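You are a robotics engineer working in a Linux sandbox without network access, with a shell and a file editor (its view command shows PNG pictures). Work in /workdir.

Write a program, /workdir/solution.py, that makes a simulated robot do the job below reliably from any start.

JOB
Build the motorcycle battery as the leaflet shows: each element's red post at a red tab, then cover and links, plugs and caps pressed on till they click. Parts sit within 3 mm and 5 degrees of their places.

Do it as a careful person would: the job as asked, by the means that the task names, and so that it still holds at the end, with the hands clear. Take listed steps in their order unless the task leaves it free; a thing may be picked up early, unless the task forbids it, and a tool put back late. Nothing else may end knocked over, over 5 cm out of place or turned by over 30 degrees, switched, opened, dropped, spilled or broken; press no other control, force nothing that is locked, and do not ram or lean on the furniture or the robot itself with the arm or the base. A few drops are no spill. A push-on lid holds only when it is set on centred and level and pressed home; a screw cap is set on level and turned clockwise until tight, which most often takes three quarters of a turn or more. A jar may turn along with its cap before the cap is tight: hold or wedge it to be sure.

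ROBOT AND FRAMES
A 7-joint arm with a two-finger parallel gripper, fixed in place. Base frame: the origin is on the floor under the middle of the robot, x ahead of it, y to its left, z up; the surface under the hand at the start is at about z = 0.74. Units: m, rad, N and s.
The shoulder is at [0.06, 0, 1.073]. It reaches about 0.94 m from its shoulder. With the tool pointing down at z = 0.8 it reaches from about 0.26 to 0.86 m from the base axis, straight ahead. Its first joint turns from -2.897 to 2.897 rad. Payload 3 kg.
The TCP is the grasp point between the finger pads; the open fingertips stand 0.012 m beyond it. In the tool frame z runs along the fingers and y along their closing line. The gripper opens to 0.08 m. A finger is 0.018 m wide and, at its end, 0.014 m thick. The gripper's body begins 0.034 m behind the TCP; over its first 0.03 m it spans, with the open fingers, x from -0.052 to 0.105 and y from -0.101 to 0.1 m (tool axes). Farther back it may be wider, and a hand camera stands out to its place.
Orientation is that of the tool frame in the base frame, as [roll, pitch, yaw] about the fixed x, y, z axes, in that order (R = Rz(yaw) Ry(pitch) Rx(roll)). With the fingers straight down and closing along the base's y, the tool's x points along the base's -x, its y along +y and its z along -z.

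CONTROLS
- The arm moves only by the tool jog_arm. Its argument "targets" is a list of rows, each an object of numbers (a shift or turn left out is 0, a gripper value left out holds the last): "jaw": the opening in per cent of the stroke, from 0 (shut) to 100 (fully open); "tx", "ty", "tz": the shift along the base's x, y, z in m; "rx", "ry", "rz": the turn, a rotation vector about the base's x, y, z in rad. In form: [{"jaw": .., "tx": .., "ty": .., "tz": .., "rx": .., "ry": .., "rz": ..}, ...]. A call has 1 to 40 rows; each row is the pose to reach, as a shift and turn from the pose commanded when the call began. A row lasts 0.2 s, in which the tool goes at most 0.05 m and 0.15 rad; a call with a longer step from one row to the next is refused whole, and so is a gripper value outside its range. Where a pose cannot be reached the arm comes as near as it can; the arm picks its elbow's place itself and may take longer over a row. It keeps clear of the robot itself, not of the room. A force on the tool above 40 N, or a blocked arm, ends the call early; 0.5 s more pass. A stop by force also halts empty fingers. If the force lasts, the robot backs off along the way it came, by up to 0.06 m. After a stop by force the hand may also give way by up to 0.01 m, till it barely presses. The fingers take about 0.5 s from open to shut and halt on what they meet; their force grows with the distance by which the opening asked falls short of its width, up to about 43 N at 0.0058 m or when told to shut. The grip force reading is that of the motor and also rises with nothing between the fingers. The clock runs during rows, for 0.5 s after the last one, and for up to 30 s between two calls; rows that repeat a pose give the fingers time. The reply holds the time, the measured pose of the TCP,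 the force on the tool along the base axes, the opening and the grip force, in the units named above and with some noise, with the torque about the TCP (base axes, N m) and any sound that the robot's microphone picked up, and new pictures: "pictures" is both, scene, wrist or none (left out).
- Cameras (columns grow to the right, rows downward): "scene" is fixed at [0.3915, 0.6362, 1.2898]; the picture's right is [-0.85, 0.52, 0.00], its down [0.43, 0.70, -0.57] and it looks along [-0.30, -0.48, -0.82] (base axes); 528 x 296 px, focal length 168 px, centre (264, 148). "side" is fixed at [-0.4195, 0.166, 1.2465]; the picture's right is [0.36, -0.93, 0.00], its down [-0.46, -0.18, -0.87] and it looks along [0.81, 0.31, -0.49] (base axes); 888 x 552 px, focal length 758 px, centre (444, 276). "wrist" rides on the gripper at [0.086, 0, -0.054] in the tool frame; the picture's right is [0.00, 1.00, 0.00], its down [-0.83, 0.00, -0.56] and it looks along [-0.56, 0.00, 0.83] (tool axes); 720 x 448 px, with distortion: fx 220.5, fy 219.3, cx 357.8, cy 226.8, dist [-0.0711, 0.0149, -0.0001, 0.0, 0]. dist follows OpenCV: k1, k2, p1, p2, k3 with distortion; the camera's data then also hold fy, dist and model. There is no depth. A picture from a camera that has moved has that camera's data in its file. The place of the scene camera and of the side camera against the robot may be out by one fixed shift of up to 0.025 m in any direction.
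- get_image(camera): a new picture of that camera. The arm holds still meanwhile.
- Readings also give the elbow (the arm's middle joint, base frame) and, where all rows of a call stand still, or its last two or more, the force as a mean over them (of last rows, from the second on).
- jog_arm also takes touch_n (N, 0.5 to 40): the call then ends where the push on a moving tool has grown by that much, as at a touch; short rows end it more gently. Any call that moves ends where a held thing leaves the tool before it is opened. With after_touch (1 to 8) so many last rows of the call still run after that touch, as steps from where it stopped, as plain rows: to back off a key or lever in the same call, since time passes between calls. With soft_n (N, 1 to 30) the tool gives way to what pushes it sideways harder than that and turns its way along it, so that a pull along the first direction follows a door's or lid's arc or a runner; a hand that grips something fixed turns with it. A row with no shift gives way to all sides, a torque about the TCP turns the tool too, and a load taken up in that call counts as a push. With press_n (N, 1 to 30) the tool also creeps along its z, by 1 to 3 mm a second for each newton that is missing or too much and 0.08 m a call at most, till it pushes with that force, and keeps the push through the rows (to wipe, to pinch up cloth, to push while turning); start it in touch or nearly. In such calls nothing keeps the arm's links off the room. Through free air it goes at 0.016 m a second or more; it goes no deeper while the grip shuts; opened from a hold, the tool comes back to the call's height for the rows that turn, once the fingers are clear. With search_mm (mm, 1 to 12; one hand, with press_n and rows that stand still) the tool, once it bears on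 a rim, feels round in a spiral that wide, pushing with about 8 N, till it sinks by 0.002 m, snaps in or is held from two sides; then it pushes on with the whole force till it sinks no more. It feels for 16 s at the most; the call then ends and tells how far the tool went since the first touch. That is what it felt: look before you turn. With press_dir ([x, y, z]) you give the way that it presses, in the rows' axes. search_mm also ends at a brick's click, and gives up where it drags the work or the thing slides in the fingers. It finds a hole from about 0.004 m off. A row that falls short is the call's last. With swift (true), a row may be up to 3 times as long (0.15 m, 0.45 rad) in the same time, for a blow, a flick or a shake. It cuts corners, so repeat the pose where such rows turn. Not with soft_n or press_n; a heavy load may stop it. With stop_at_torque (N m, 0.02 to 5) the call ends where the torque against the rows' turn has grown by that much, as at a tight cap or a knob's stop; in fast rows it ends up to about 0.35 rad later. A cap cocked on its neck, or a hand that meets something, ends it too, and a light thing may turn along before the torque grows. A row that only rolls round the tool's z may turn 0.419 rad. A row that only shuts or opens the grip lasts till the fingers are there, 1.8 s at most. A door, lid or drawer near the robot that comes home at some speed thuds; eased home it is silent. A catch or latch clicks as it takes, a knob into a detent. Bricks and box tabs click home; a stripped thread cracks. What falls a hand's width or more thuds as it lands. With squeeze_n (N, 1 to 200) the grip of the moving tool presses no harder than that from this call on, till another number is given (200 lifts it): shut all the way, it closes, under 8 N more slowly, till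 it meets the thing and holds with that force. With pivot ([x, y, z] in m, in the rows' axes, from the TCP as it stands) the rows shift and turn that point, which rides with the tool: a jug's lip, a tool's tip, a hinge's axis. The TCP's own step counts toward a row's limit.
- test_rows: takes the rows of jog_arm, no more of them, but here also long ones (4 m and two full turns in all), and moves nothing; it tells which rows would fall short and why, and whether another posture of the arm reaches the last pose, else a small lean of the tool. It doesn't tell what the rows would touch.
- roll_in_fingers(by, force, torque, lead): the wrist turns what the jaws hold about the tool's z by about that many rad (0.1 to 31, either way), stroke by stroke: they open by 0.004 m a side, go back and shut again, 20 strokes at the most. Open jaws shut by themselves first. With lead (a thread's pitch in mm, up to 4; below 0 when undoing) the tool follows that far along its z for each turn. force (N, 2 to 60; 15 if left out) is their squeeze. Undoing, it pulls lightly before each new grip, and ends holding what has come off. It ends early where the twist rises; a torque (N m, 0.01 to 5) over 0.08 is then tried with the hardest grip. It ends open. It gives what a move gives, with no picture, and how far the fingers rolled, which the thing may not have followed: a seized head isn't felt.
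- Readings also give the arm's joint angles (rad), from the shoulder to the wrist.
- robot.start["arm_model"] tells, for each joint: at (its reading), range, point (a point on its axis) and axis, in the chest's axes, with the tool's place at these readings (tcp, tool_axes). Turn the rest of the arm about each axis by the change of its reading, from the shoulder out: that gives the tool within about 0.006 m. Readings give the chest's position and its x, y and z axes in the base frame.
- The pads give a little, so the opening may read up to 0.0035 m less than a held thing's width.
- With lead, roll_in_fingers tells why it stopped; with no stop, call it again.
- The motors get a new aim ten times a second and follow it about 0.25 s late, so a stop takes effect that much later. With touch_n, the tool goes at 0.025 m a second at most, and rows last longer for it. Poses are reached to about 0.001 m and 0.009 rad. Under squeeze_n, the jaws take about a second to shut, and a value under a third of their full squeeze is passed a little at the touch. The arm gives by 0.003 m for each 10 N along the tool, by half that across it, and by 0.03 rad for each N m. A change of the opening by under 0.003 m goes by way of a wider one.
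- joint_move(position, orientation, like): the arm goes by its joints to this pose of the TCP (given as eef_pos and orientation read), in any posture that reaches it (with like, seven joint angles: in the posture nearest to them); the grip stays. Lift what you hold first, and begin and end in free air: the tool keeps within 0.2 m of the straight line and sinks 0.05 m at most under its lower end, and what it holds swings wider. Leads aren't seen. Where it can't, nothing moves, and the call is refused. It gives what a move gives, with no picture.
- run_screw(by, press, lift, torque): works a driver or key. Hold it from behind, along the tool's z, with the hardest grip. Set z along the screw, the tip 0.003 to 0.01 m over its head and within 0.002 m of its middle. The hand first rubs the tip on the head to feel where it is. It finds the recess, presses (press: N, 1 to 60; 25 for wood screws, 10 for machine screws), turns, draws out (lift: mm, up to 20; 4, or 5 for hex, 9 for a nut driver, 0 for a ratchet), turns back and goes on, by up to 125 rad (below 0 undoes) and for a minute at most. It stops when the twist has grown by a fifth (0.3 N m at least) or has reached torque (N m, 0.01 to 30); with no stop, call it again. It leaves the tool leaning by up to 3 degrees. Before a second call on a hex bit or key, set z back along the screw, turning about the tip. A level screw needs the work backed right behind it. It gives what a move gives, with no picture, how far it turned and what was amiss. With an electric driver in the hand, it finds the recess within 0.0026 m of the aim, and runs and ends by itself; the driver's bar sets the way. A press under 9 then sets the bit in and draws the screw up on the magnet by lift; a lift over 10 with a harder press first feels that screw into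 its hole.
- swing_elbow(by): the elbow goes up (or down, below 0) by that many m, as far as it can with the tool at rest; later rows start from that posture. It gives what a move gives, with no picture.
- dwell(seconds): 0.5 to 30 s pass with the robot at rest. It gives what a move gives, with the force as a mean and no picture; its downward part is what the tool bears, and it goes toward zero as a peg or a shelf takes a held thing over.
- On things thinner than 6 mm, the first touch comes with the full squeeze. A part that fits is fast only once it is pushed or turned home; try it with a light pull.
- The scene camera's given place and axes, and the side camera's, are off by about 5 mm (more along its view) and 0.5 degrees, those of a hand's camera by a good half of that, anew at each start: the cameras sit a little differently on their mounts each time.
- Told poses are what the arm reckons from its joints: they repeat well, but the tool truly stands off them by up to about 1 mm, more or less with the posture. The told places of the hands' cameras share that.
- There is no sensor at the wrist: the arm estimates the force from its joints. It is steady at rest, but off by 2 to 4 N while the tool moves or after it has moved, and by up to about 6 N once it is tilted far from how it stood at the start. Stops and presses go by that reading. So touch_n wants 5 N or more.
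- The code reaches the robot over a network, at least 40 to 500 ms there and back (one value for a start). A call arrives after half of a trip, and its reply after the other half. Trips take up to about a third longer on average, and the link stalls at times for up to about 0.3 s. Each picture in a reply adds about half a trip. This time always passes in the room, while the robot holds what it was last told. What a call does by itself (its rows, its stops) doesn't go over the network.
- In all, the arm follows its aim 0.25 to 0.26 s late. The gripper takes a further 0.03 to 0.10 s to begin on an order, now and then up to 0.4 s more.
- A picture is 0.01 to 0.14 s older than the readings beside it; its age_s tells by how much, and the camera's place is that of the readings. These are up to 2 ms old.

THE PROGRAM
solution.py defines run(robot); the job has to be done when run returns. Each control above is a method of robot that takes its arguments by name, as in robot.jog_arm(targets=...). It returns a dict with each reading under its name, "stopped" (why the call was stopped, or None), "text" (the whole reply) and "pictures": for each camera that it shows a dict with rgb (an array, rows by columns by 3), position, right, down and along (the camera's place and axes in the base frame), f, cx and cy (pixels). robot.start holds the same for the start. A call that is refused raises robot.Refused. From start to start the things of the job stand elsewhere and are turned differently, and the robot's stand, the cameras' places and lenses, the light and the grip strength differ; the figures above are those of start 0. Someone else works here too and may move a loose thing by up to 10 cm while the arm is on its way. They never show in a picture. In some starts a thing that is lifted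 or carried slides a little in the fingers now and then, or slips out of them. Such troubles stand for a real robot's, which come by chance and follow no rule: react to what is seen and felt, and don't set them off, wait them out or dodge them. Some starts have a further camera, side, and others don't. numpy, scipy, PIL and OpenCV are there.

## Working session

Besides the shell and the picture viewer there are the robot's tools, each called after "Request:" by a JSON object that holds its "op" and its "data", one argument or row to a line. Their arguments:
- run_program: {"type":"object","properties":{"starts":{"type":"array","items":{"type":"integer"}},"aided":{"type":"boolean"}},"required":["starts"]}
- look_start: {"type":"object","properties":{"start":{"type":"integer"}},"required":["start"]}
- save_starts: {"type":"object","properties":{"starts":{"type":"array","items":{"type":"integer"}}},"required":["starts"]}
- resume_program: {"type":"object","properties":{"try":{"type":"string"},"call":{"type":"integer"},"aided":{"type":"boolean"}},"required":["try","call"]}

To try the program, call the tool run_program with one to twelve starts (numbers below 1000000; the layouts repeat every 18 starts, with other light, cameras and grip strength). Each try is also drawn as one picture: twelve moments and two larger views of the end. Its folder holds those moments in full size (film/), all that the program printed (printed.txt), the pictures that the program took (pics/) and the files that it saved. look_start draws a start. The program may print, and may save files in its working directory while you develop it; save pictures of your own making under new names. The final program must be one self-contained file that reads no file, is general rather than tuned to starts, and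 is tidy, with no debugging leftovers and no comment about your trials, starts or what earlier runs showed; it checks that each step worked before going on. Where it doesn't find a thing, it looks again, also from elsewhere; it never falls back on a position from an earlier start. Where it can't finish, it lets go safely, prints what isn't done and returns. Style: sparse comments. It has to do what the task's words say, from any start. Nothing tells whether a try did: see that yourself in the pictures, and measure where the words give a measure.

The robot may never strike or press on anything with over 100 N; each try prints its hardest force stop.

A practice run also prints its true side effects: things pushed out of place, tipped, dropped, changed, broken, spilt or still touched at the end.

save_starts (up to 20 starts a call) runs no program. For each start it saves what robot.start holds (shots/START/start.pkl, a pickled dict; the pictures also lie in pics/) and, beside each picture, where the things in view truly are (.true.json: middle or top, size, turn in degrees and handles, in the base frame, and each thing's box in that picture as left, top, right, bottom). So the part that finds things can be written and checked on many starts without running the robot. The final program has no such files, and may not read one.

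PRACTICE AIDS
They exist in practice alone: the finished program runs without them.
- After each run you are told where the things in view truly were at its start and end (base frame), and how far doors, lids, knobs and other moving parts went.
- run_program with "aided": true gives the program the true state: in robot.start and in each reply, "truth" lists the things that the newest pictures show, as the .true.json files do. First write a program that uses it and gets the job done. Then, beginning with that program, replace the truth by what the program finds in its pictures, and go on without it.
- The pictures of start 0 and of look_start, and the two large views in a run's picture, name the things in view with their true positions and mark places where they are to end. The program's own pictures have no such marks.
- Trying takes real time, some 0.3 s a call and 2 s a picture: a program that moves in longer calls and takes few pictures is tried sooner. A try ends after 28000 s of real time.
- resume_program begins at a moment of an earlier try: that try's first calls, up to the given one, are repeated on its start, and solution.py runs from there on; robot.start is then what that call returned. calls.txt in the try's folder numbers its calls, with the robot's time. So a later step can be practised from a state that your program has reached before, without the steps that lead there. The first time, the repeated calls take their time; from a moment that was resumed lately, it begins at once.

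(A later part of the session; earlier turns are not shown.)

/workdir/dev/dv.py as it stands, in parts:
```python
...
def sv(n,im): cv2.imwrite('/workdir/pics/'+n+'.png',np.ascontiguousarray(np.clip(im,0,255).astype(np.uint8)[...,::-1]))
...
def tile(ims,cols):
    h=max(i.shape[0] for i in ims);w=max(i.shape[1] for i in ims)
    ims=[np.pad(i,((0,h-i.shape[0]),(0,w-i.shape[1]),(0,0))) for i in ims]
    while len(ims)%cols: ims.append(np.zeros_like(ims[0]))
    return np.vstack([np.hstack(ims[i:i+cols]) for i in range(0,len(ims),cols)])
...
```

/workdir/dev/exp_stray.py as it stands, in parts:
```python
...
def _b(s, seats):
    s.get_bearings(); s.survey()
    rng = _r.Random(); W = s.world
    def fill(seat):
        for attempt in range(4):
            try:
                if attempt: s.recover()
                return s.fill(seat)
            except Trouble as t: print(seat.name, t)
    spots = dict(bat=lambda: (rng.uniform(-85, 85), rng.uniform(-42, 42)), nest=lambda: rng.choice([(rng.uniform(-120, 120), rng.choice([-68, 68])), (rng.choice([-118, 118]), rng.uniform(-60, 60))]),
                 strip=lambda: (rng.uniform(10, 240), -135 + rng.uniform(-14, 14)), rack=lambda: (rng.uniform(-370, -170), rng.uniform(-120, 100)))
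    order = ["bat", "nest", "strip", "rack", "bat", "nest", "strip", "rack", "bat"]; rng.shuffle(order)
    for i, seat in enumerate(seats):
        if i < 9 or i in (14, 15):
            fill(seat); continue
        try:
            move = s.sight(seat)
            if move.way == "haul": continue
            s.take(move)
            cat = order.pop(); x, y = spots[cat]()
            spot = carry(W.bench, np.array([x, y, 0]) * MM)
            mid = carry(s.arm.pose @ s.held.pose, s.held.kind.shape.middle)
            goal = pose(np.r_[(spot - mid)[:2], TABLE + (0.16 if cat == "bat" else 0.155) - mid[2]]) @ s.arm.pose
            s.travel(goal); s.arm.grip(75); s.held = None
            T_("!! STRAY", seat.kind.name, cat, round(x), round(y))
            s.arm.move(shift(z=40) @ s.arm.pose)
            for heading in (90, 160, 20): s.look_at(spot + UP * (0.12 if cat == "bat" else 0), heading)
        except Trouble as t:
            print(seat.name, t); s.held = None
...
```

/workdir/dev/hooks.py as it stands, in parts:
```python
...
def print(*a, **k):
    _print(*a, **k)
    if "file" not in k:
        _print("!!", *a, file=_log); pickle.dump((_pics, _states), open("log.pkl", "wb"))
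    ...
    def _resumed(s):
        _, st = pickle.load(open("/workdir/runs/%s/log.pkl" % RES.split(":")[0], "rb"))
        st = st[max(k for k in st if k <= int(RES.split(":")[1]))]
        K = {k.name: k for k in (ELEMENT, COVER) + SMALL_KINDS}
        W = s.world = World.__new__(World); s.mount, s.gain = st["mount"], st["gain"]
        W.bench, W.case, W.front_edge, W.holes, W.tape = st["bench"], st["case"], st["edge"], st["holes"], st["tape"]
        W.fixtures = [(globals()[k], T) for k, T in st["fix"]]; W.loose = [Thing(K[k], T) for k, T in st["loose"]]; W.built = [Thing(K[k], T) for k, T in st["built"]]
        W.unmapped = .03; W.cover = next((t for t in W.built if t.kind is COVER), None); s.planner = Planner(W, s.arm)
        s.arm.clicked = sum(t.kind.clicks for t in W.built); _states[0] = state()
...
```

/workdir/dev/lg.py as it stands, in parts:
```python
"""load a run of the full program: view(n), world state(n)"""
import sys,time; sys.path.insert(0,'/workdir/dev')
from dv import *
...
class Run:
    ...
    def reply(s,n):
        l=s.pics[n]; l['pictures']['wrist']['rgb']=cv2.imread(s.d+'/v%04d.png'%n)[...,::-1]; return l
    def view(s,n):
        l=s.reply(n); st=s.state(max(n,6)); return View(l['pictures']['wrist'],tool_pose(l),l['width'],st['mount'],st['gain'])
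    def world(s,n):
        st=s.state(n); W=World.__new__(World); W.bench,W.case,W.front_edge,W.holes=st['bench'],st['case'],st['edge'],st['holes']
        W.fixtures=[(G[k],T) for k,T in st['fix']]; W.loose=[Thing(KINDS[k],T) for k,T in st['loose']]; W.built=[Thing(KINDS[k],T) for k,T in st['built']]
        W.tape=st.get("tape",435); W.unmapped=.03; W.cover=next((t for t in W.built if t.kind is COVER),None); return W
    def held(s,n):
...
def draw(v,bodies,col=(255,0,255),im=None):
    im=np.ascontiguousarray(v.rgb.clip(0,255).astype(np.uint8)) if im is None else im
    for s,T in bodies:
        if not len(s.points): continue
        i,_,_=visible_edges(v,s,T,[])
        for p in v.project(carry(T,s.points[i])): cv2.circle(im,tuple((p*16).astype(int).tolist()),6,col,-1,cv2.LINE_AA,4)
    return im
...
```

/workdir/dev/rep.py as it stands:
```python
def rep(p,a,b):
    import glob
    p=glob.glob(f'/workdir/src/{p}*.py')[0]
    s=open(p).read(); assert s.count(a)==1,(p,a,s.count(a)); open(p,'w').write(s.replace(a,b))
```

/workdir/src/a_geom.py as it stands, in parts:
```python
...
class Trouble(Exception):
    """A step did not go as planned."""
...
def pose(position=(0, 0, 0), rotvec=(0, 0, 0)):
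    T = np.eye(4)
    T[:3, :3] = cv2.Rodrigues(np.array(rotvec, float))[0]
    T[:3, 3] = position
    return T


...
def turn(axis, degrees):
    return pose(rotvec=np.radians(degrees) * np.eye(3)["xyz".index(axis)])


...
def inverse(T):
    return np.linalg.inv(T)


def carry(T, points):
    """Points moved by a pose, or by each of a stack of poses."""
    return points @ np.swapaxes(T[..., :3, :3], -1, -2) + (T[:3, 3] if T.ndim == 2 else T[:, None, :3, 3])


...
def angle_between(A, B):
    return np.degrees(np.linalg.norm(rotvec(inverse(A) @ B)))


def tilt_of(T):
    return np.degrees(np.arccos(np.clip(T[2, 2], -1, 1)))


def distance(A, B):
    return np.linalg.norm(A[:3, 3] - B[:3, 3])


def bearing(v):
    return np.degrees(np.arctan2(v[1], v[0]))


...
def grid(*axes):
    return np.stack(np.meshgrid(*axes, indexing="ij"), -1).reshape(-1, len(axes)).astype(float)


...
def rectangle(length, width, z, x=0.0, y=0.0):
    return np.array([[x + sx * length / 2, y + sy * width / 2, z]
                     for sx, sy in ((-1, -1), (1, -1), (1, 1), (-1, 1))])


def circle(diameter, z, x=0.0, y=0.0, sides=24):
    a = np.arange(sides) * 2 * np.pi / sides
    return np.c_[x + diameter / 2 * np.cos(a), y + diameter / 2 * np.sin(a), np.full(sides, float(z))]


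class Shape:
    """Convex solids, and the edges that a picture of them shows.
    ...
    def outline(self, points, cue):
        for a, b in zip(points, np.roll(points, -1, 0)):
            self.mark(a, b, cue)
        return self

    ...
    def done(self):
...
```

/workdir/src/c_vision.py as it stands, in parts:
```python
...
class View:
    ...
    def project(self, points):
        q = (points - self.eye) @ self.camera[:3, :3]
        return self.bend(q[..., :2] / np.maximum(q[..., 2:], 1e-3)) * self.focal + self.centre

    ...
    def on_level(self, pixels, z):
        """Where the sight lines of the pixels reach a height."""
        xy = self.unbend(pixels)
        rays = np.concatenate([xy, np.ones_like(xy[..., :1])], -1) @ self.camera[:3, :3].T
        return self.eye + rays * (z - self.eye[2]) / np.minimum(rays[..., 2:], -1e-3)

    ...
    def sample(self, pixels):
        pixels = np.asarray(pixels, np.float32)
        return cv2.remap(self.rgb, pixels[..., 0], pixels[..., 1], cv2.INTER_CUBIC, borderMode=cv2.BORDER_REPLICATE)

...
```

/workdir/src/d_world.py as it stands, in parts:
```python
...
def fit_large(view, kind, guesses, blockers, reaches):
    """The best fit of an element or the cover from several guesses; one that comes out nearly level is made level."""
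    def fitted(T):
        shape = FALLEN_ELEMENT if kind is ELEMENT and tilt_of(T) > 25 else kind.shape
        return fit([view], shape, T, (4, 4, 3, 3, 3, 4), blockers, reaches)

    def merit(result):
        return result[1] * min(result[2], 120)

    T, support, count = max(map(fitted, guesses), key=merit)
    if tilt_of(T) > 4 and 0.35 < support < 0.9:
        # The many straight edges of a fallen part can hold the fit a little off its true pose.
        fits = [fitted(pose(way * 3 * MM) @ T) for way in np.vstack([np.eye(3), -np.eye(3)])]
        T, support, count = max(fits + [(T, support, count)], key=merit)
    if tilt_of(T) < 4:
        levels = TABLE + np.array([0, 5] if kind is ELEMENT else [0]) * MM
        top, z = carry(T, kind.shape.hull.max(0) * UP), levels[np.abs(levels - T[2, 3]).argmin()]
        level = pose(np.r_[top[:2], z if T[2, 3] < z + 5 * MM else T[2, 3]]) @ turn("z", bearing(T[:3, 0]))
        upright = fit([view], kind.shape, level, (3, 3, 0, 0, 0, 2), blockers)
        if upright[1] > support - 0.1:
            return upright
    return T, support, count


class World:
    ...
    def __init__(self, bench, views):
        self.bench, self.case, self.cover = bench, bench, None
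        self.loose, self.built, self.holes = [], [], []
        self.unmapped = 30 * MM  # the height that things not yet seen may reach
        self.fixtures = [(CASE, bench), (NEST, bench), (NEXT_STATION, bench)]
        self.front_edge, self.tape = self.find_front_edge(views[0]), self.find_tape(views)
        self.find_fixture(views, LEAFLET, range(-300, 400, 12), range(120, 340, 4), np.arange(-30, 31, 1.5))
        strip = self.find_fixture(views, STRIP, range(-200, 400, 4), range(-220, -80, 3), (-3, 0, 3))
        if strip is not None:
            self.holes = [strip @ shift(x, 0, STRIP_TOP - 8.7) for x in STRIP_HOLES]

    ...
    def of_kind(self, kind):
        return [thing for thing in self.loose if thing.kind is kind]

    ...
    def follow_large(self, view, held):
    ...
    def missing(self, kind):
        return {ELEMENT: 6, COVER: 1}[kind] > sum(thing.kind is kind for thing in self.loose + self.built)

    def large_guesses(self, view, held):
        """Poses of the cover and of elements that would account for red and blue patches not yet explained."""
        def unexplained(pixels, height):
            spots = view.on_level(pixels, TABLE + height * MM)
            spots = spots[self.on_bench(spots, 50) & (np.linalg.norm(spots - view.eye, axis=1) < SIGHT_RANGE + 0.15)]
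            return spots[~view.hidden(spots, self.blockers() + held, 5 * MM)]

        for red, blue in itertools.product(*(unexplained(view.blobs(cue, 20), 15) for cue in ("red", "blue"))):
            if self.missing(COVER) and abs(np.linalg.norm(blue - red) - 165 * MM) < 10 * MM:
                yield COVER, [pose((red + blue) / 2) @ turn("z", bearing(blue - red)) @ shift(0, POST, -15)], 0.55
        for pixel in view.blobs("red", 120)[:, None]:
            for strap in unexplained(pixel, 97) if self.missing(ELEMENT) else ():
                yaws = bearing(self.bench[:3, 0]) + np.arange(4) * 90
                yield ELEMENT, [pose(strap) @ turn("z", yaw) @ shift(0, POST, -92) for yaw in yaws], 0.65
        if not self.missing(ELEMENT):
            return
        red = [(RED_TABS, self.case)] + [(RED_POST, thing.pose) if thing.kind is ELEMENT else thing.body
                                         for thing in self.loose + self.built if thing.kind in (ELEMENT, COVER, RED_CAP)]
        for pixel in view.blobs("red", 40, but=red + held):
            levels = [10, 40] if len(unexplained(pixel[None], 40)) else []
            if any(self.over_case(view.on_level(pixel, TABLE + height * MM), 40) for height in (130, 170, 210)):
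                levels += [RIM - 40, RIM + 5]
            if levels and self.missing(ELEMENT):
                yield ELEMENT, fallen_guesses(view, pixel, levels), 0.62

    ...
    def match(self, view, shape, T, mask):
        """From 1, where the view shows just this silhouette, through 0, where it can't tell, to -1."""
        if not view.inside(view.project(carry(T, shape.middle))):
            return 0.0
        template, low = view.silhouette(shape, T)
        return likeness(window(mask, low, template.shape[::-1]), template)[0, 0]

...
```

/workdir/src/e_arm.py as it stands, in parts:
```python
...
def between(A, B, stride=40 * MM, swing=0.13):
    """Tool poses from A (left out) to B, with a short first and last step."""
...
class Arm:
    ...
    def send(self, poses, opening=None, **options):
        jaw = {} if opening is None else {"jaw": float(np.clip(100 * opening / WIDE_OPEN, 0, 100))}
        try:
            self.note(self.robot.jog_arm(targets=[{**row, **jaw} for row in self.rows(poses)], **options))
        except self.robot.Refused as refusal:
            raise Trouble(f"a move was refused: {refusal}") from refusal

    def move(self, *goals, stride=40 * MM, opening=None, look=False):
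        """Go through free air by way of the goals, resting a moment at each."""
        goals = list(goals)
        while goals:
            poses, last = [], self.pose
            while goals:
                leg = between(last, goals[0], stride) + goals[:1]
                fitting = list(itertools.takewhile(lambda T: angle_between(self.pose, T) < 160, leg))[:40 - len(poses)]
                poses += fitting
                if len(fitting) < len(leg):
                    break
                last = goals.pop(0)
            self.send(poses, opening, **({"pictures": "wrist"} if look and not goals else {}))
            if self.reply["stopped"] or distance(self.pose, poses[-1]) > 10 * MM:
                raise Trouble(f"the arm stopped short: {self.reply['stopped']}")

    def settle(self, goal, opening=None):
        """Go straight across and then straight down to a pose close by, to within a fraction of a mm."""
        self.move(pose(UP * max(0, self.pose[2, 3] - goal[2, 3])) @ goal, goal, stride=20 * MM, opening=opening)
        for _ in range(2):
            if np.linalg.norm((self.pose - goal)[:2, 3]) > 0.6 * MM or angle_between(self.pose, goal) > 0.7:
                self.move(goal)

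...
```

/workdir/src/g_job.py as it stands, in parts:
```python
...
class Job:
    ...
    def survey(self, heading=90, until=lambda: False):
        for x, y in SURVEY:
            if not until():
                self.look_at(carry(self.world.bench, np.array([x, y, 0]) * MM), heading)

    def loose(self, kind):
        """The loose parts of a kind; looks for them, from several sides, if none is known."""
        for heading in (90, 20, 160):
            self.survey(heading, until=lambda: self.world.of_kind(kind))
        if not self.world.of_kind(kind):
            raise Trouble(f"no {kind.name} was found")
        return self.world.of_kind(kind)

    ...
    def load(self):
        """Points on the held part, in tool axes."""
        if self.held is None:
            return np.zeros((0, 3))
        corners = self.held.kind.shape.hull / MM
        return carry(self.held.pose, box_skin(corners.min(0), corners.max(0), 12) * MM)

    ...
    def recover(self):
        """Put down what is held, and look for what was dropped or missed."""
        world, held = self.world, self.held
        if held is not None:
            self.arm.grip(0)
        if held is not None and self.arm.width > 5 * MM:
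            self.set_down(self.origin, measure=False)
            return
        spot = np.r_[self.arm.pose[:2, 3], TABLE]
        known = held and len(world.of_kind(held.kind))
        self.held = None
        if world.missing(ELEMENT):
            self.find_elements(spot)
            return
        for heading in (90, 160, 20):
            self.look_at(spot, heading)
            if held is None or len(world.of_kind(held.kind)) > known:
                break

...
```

```bash
cd /workdir && python3 - <<'E'
import pickle,glob,numpy as np
np.set_printoptions(suppress=True,precision=2,linewidth=200)
for d in sorted(glob.glob('runs/01[36]*/log.pkl')+glob.glob('runs/02*/log.pkl')):
    p,s=pickle.load(open(d,'rb'))
    k=[k for k in p[0] if 'joint' in k]
    q=np.array([l[k[0]] for l in p]); print(d[5:17],q.min(0),q.max(0))
print(list(p[0]))
E
```

```text
013_start11/ [ 0.06 -0.25 -0.3   0.96 -0.68  0.03 -2.18] [1.42 1.11 1.03 2.62 0.38 1.56 1.33]
013_start12/ [-0.07 -0.42 -0.17  0.81 -1.47  0.2  -2.07] [1.43 1.19 1.35 2.59 0.36 1.49 1.48]
013_start13/ [-0.43 -0.2  -0.9   0.97 -0.4   0.27 -2.73] [1.15 1.08 0.75 2.83 2.64 1.3  1.51]
013_start14/ [ 0.09 -0.05 -0.86  0.85 -0.35  0.31 -2.87] [1.73 1.14 0.84 2.8  2.57 1.35 1.62]
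013_start16/ [ 0.26 -0.34 -0.29  0.91 -0.32  0.8  -1.62] [1.01 1.04 0.38 2.32 0.17 1.55 1.56]
013_start4/l [-0.19 -0.33 -0.67  0.83 -0.42  0.46 -2.15] [1.31 1.18 0.58 2.35 0.55 1.49 1.32]
013_start6/l [ 0.33 -0.37  0.03  1.2  -0.53  0.63 -1.83] [1.13 1.04 1.03 2.42 0.01 1.41 1.55]
013_start8/l [-0.79 -0.34 -0.58  0.95 -0.58 -0.05 -2.39] [0.83 1.1  1.06 2.83 0.48 1.45 1.47]
016_start10/ [-1.69 -0.88  0.01  0.96 -0.77  0.46 -2.45] [1.09 1.15 2.42 2.62 1.45 1.43 1.54]
016_start11/ [-0.08 -0.25 -0.23  0.9  -0.79  0.01 -2.48] [1.32 1.19 1.08 2.64 0.14 1.41 1.42]
016_start15/ [-0.09 -0.47 -0.74  0.98 -0.24  0.33 -2.31] [1.18 1.06 0.17 2.71 0.49 1.36 1.44]
016_start17/ [ 0.06 -0.21  0.    1.08 -0.64  0.09 -2.19] [1.14 1.07 1.04 2.72 0.   1.42 1.49]
016_start4/l [-0.42 -0.33 -0.74  0.97 -0.82  0.08 -2.54] [1.31 1.18 0.77 2.68 1.88 1.49 1.41]
016_start6/l [-0.51 -0.37 -0.85  0.88 -1.62  0.18 -2.48] [1.74 1.15 1.22 2.65 2.53 1.41 1.51]
016_start7/l [-0.18 -0.26 -0.48  0.84 -0.23  0.27 -2.62] [0.88 1.15 0.46 2.81 0.44 1.28 1.47]
016_start9/l [-0.92 -0.05 -0.18  1.22 -2.77  0.23 -2.36] [1.44 1.4  1.56 2.8  0.37 1.52 1.4 ]
020_start17/ [ 0.07 -0.01 -0.68  1.17 -0.95  0.15 -2.49] [2.34 1.06 1.36 2.98 0.99 1.55 1.25]
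021_start18/ [-1.58 -1.01 -1.13  1.15 -1.6   0.21 -2.37] [2.41 1.18 2.46 2.82 0.96 1.74 1.41]
021_start23/ [-0.87 -0.64 -0.08  0.89 -1.22  0.17 -2.01] [1.09 1.22 1.84 2.65 0.73 1.84 1.18]
021_start25/ [-0.38 -0.38 -0.49  0.85 -0.72  0.26 -2.47] [1.09 1.13 0.77 2.76 0.61 1.56 1.75]
021_start33/ [-0.58 -0.39 -0.29  0.96 -0.8   0.4  -2.62] [0.76 1.12 0.75 2.68 0.39 1.6  1.56]
['stopped', 'text', 'time', 'eef_pos', 'orientation', 'wrist_force', 'mean force', 'wrist_torque', 'width', 'grasp_force', 'joint angles', 'elbow', "joints allow a turn about the tool's z of", 'chest position', 'chest axes', 'truth', 'pictures', 'n']
```

```bash
cd /workdir && python3 - <<'E'
import pickle,glob,numpy as np
np.set_printoptions(suppress=True,precision=1,linewidth=220)
for d in ['016_start10','021_start18','021_start23']:
    p,s=pickle.load(open('runs/%s/log.pkl'%d,'rb'))
    q=np.array([l['joint angles'] for l in p]); print(d); print(q[:,2]); 
E
grep -c "test " runs/016_start10/trace.txt runs/021_*/trace.txt; grep -h "test " runs/016_*/trace.txt runs/021_*/trace.txt | grep -o "joint [0-9, ]* at\|another posture\|too far[a-z ]*\|robot itself" | sort | uniq -c
```

```text
016_start10
[0.  0.4 0.3 0.5 0.8 0.6 0.5 0.4 0.3 0.4 0.4 0.8 0.9 0.9 1.1 0.9 0.8 0.8 0.8 0.8 1.1 0.6 0.6 0.8 0.9 0.8 0.8 0.3 0.3 0.5 0.8 0.8 0.3 0.9 0.9 0.7 0.8 0.3 0.3 0.8 0.9 0.6 0.7 0.8 0.3 0.8 0.9 0.2 0.6 0.4 0.4 0.9 1.  2.
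 2.1 2.  2.1 2.2 2.1 2.2 2.2 2.  2.3 2.2 2.1 2.1 2.3 2.3 2.2 2.  1.9 2.3 2.4 2.3 2.4 2.1 1.9]
021_start18
[ 0.2  0.  -0.1  0.1  0.3  0.3  0.2 -0.  -0.1  0.1  0.1  0.8  0.7  0.7  0.6  0.6  0.6  0.5  0.5  0.4  0.4  0.3  0.7  0.7  0.7  0.6  0.6  0.6 -0.6 -0.5 -0.7 -0.6 -0.5 -0.7 -0.7 -0.5 -1.1 -1.1 -0.6 -0.5 -0.7 -0.5 -0.6
 -0.7 -0.8 -0.6 -0.7  1.   1.2  1.6  1.2  1.6  1.5  1.4  1.3  1.1  1.3  1.4  0.9  1.2  0.7  0.7  0.9  1.3  1.4  0.6  1.2  1.3  0.9  1.2  1.3  0.8  0.8  1.1  0.8  0.7  1.   1.2  1.1  0.5  1.2  0.9  1.1  0.8  1.   0.9
  1.   0.9  0.7  1.1  1.1  0.9  1.   1.   1.1  0.8  1.   0.7  0.6  0.8  0.9  0.7  1.   2.4  2.5  2.3  2.3  2.4  2.3  2.3]
021_start23
[-0.1  0.3  0.1  0.3  0.6  0.5  0.4  0.3  0.1  0.2  0.3  0.8  0.8  0.8  1.1  0.8  0.8  0.8  0.8  0.8  0.7  1.1  1.8  1.8  1.6  1.2  1.   1.   0.5  0.5  0.8  1.2  1.2  0.7  1.   0.6  0.8  0.6  0.6  1.1  1.2  0.7  1.
  1.1  0.7  0.6  0.7  0.6  0.5  0.6  0.7  0.6  0.7  0.6  0.5  0.7  0.9  0.7  0.8  0.8  1.   0.7  0.8  0.8  0.9  0.9  0.5  0.9  1.   0.7  0.8  0.9  0.9  0.8  1.1  0.8  0.7  0.9  1.1  0.8  0.6  0.8  1.   0.9  0.8  0.8
  0.9  0.7]
runs/016_start10/trace.txt:0
runs/021_start18/trace.txt:3
runs/021_start23/trace.txt:0
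runs/021_start25/trace.txt:0
runs/021_start33/trace.txt:0
      2 another posture
      1 joint 2, 7 at
```

```bash
cd /workdir && python3 - <<'E'
import sys,re; sys.path.insert(0,'/workdir/dev')
from rep import rep
s=open('src/e_arm.py').read()
a=s.index('        goals = list(goals)\n        while goals:'); b=s.index('    def settle(')
s=s[:a]+'''        for _ in range(25):
            start = self.pose
            legs = [between(A, B, stride) + [B] for A, B in zip((start, *goals), goals)]
            poses = list(itertools.takewhile(lambda T: angle_between(start, T) < 160, itertools.chain(*legs)))[:40]
            ends = np.cumsum([len(leg) for leg in legs])
            self.send(poses, opening, **({"pictures": "wrist"} if look and len(poses) == ends[-1] else {}))
            if self.reply["stopped"]:
                raise Trouble(self.reply["stopped"])
            misses = [distance(T, self.pose) / MM + 2 * angle_between(T, self.pose) for T in poses]
            goals = goals[np.sum(ends <= (len(poses) if misses[-1] < 14 else np.argmin(misses))):]
            if not goals:
                return
            # At the end of a joint, the arm may get further with each call, as it shifts its elbow.
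            if distance(start, self.pose) < 2 * MM and angle_between(start, self.pose) < 2:
                break
        raise Trouble("the arm fell short")

'''+s[b:]
open('src/e_arm.py','w').write(s)
rep('d_','''    if tilt_of(T) < 4:
        levels = TABLE + np.array([0, 5] if kind is ELEMENT else [0]) * MM
        top, z = carry(T, kind.shape.hull.max(0) * UP), levels[np.abs(levels - T[2, 3]).argmin()]
        level = pose(np.r_[top[:2], z if T[2, 3] < z + 5 * MM else T[2, 3]]) @ turn("z", bearing(T[:3, 0]))
        upright = fit([view], kind.shape, level, (3, 3, 0, 0, 0, 2), blockers)
        if upright[1] > support - 0.1:
            return upright
''','''    if tilt_of(T) < (50 if kind is ELEMENT else 4):
        levels = TABLE + np.array([0, 5] if kind is ELEMENT else [0]) * MM
        z, top = levels[np.abs(levels - T[2, 3]).argmin()], 0.8 * kind.shape.hull.max(0) * UP
        z = T[2, 3] if T[2, 3] > z + 5 * MM and tilt_of(T) < 4 else z
        level = pose(view.on_level(view.project(carry(T, top)), z + top[2]) - top) @ turn("z", bearing(T[:3, 0]))
        upright = fit([view], kind.shape, level, (3, 3, 0, 0, 0, 2), blockers)
        if upright[1] > support - 0.1:
            return upright
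''')
rep('d_','''    """The best fit of an element or the cover from several guesses; one that comes out nearly level is made level."""''',
 '''    """The best fit of an element or the cover from several guesses; a level pose is preferred if it fits as well."""''')
rep('d_','''        if not self.missing(ELEMENT):
            return
        red =''','''        if not (self.upset and self.missing(ELEMENT)):
            return
        red =''')
rep('d_','''        self.unmapped = 30 * MM  # the height that things not yet seen may reach
''','''        self.unmapped = 30 * MM  # the height that things not yet seen may reach
        self.upset = False  # whether parts may have fallen
''')
rep('g_','''        for heading in (90, 20, 160):
            self.survey(heading, until=lambda: self.world.of_kind(kind))
''','''        for heading in (90, 20, 160):
            self.world.upset |= not self.world.of_kind(kind)
            self.survey(heading, until=lambda: self.world.of_kind(kind))
''')
rep('g_','''        world, held = self.world, self.held
        if held is not None:
''','''        world, held = self.world, self.held
        world.upset = True
        if held is not None:
''')
E
sed -i 's/W.unmapped=.03;/W.unmapped=.03; W.upset=True;/' dev/lg.py; sed -i 's/W.unmapped = .03;/W.unmapped = .03; W.upset = False;/' dev/hooks.py; cat dev/fe.py; nproc
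```

```text
"""detection of fallen elements from scratch in each picture of aided runs"""
import sys; sys.path.insert(0,'/workdir/dev')
from lg import *
def cases(name):
    R=Run(name)
    for n in sorted(R.pics):
        if n not in R.states or 'truth' not in R.pics[n] or R.pics[n]['width']<.075: continue
        v=R.view(n)
        tr=[t for t in R.pics[n]['truth'] if t['name']=='cell element']
        odd=[t for t in tr if (t['tilt']>5 or min(abs(t['centre'][2]-z) for z in (.801,.808))>.004) and np.linalg.norm(t['centre']-v.eye)<.36 and v.inside(v.project(np.array(t['centre'])),50)]
        if odd: yield R,n,v,tr,odd
if __name__=='__main__':
  tot=[0,0,0]; ims=[]
  for name in sys.argv[1:]:
    for R,n,v,tr,odd in cases(name):
        W=R.world(n); W.loose=[t for t in W.loose if t.kind is not ELEMENT]
        t0=time.time(); W.follow_large(v,[]); dt=time.time()-t0
        cs=[carry(t.pose,np.array([0,0,.0565])) for t in W.of_kind(ELEMENT)]
        err=[min([np.linalg.norm(c-t['centre']) for c in cs]+[1])*1000 for t in odd]
        ghosts=sum(min(np.linalg.norm(c-t['centre']) for t in tr)>.015 for c in cs)
        tot[0]+=len(err); tot[1]+=sum(e<8 for e in err); tot[2]+=ghosts
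        if max(err)>8 or ghosts:
            print(name,n,[(np.round(carry(inverse(W.bench),np.array(t['centre']))*1000).astype(int).tolist(),t['tilt'],round(e)) for t,e in zip(odd,err) if e>8],'ghosts',ghosts,'%.1fs'%dt)
            im=draw(v,[t.body for t in W.of_kind(ELEMENT)]); cv2.putText(im,name[4:]+' %d'%n,(5,30),0,1,(255,255,255),2)
            for t,e in zip(odd,err):
                if e>8: cv2.circle(im,tuple(v.project(np.array(t['centre'])).astype(int).tolist()),6,(0,255,255),2)
            ims.append(cv2.resize(im,None,fx=.6,fy=.6,interpolation=cv2.INTER_AREA))
  print('cases, found, ghosts',tot)
  if ims: sv('t',tile(ims[::max(1,(len(ims)+8)//9)][:9],3))
2
```

```bash
cd /workdir && cat > dev/ue.py <<'E'
"""upright elements from scratch in each early picture: tilted or misplaced results"""
import sys; sys.path.insert(0,'/workdir/dev')
from lg import *
for name in sys.argv[1:]:
    R=Run(name); tot=0; bad=[]; t0=time.time()
    for n in [n for n in sorted(R.pics) if n<=24 or n<=100 and n in R.states and name!='021_start18']:
        if R.pics[n]['width']<.075: continue
        v=R.view(n); W=R.world(n); W.loose=[t for t in W.loose if t.kind is not ELEMENT]
        if n<=6: W.fixtures=[f for f in W.fixtures if f[0] is not POCKET]
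        W.follow_large(v,[])
        for t in W.of_kind(ELEMENT):
            p=(inverse(W.bench)@t.pose)[:3,3]*1000; tot+=1
            e=np.linalg.norm(grid([-340,-270,-200],[-75,55],[5])-p,axis=1).min()
            if e>6 or tilt_of(t.pose)>2: bad.append((n,p.round().tolist(),round(tilt_of(t.pose))))
    print(name,tot,bad,'%.0fs'%(time.time()-t0))
E
(python3 dev/ue.py 021_start18 021_start23 021_start33 016_start4 016_start6 > /tmp/a.txt &  python3 dev/ue.py 016_start7 016_start10 016_start11 016_start15 016_start17 > /tmp/b.txt; wait); cat /tmp/a.txt /tmp/b.txt
```

```text
021_start18 17 [] 39s
021_start23 26 [(51, [-80.0, -13.0, 59.0], 52)] 53s
021_start33 28 [(6, [-276.0, -71.0, 5.0], 5)] 70s
016_start4 33 [(2, [-196.0, -71.0, 2.0], 2), (4, [-275.0, 55.0, 3.0], 2)] 73s
016_start6 27 [(6, [-276.0, -71.0, 6.0], 5), (34, [-340.0, -127.0, 5.0], 0)] 69s
016_start7 25 [] 58s
016_start10 28 [(55, [-82.0, -12.0, 59.0], 53)] 55s
016_start11 25 [(6, [-274.0, -72.0, 5.0], 4)] 80s
016_start15 28 [] 58s
016_start17 23 [] 60s
```

```bash
cd /workdir && cat > dev/st.py <<'E'
"""stray scenarios of run 021"""
import sys,re; sys.path.insert(0,'/workdir/dev')
from lg import *
def strays(name):
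    R=Run(name); L=open(R.d+'/trace.txt').read().split('\n')
    for i,l in enumerate(L):
        if l.startswith('!! STRAY'):
            ns=[int(x.split()[0]) for x in L[i:] if 'pictures' in x][:3]
            m=re.match(r'!! STRAY (.*) (\w+) (-?\d+) (-?\d+)',l)
            yield R,m.group(1),m.group(2),np.array([int(m.group(3)),int(m.group(4))]),ns
NAMES=['021_start18','021_start23','021_start25','021_start33']
if __name__=='__main__':
    ims=[]
    for name in NAMES:
        for R,kind,cat,xy,ns in strays(name):
            v=R.view(ns[0]); W=R.world(ns[-1])
            im=draw(R.view(ns[0]),[t.body for t in W.loose if t.kind.name==kind])[74:374,180:540].copy()
            cv2.putText(im,'%s %d %s %s'%(name[-2:],ns[0],kind,cat),(5,20),0,.6,(0,255,0),2); ims.append(cv2.resize(im,None,fx=.75,fy=.75,interpolation=cv2.INTER_AREA))
    sv('t',tile(ims,7))
E
python3 dev/st.py
```

```text
(no output)
```

View /workdir/pics/t.png

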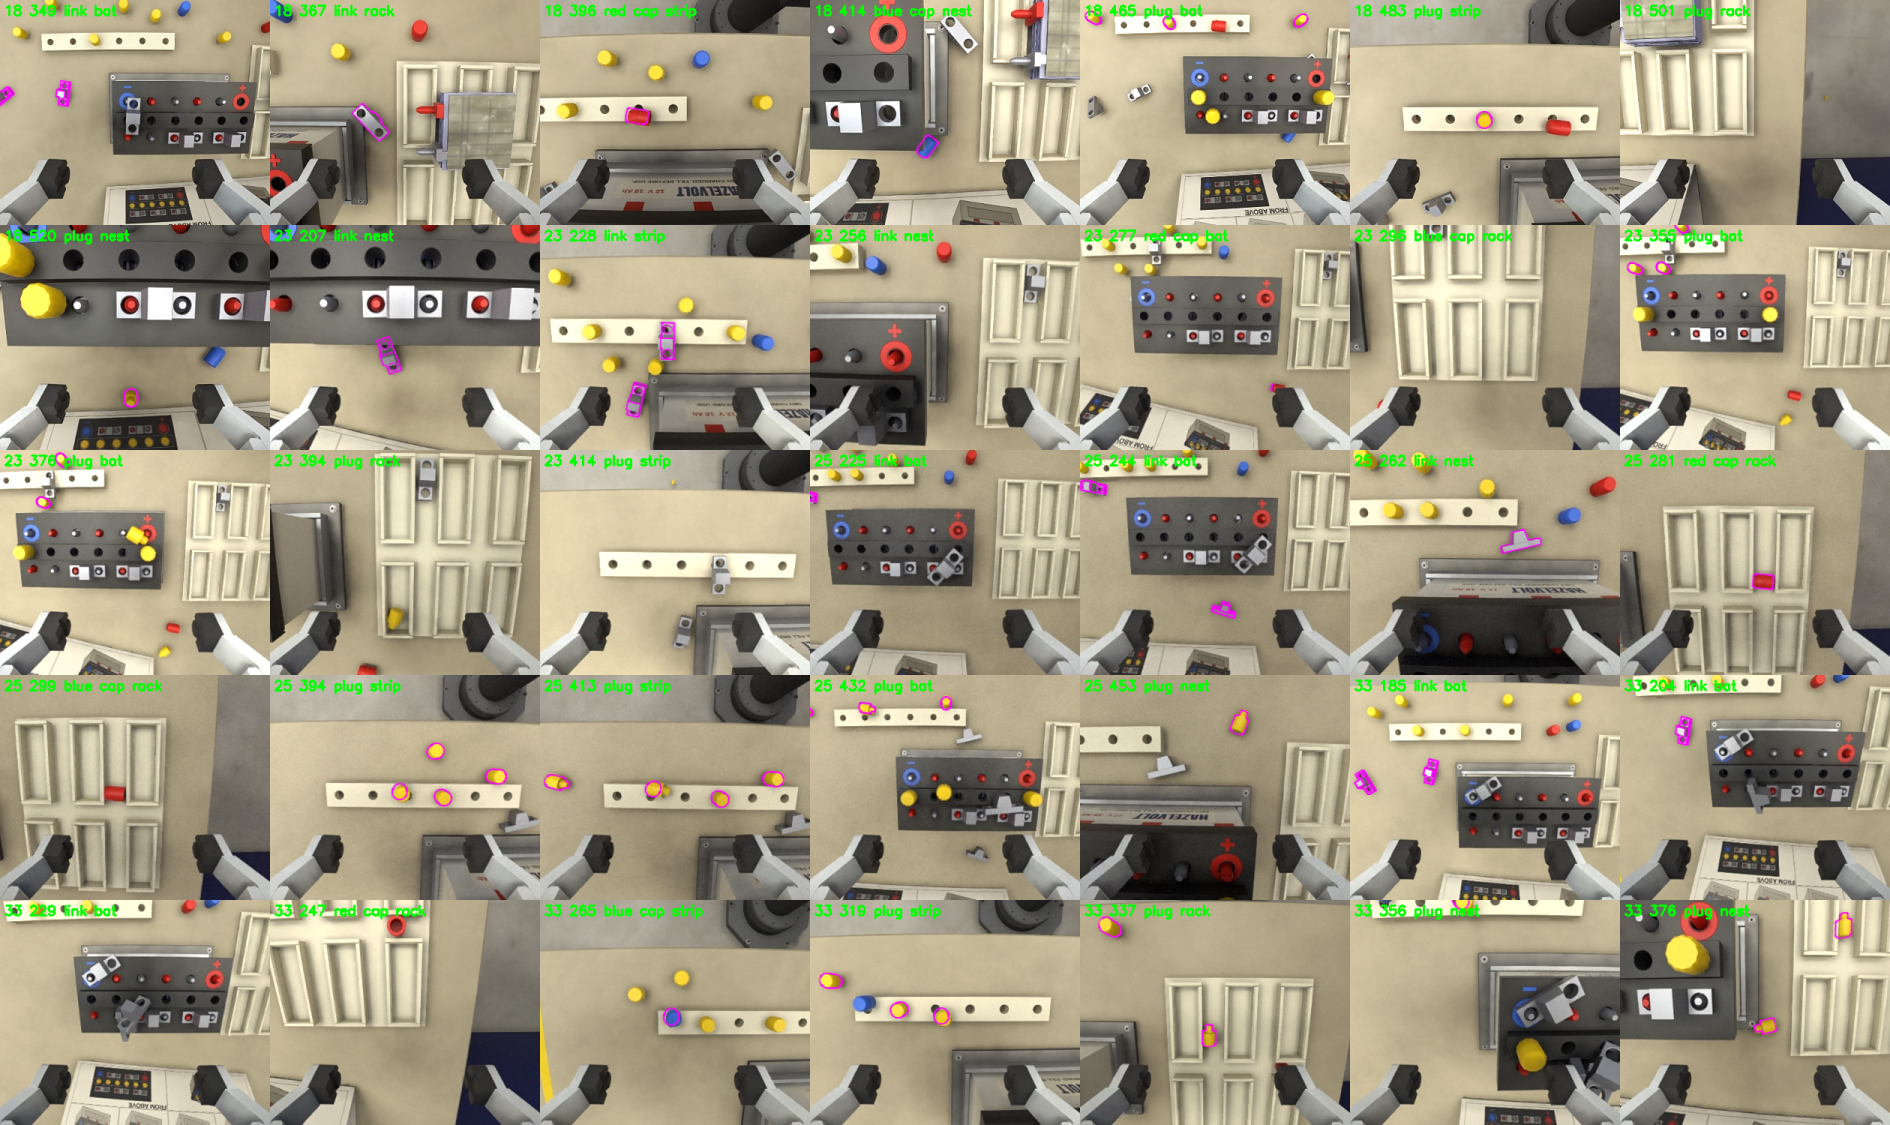

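```bash
cd /workdir && python3 - <<'E'
import sys; sys.path.insert(0,'/workdir/dev')
from lg import *
ims=[]
for name,n in (('021_start18',349),('021_start25',244),('021_start33',229),('021_start23',256),('016_start9',187),('016_start6',190)):
    R=Run(name); n=min(R.pics,key=lambda k:abs(k-n)); v=R.view(n)
    r,g,b=np.moveaxis(cv2.GaussianBlur(v.rgb,(0,0),1.0),-1,0)
    m=(b-r)/(r+g+b+30)
    c=cv2.applyColorMap(np.clip((m+.06)/.12*255,0,255).astype(np.uint8),cv2.COLORMAP_JET)[...,::-1]
    ims+= [v.rgb[74:374,180:540],c[74:374,180:540]]
sv('t',tile(ims,4))
E
```

```text
(no output)
```

View /workdir/pics/t.png

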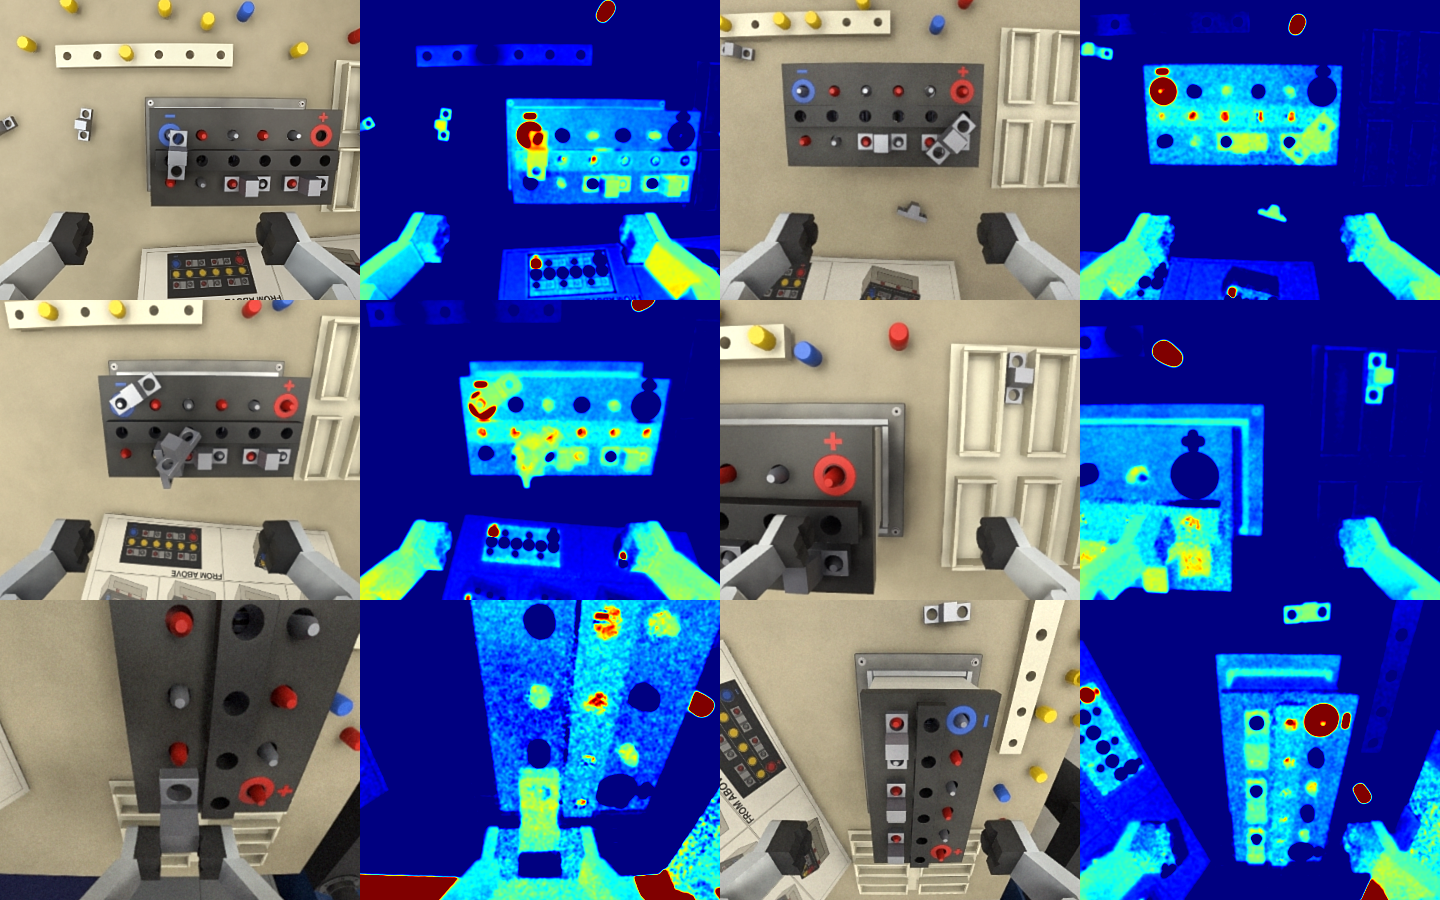

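```bash
cd /workdir && python3 - <<'E'
import sys; sys.path.insert(0,'/workdir/dev')
from lg import *
R=Run('021_start25'); ims=[]
ns=[n for n in sorted(R.pics) if 281<=n<=290][:3]; W=R.world(ns[0])
def rack(z,o,i):
    s=Shape(3.03)
    for x in (-340,-270,-200):
        for y in (-75,55):
            s.box(.1,.1,0,.1,x,y).outline(rectangle(o[0],o[1],z,x,y),'either').outline(rectangle(i[0],i[1],z,x,y),'either')
    return s.done()
for n,z in ((ns[0],17),(ns[1],17)):
    v=R.view(n); xs=np.arange(-400,-140,.4); ys=np.arange(140,-160,-.4)
    P=carry(W.bench,np.stack(list(np.meshgrid(xs,ys))+[np.full((len(ys),len(xs)),z)],-1).reshape(-1,3)*MM)
    im=np.ascontiguousarray(v.sample(v.project(P).reshape(len(ys),len(xs),2)).clip(0,255).astype(np.uint8))
    for x in (-340,-270,-200):
        for y in (-75,55):
            for a,b in ((46,112),(38,104)):
                for p in rectangle(a,b,0,x,y): cv2.circle(im,(int((p[0]+400)/.4),int((140-p[1])/.4)),2,(255,0,0),-1)
    ims.append(im)
sv('t',tile(ims,2))
E
```

```text
(no output)
```

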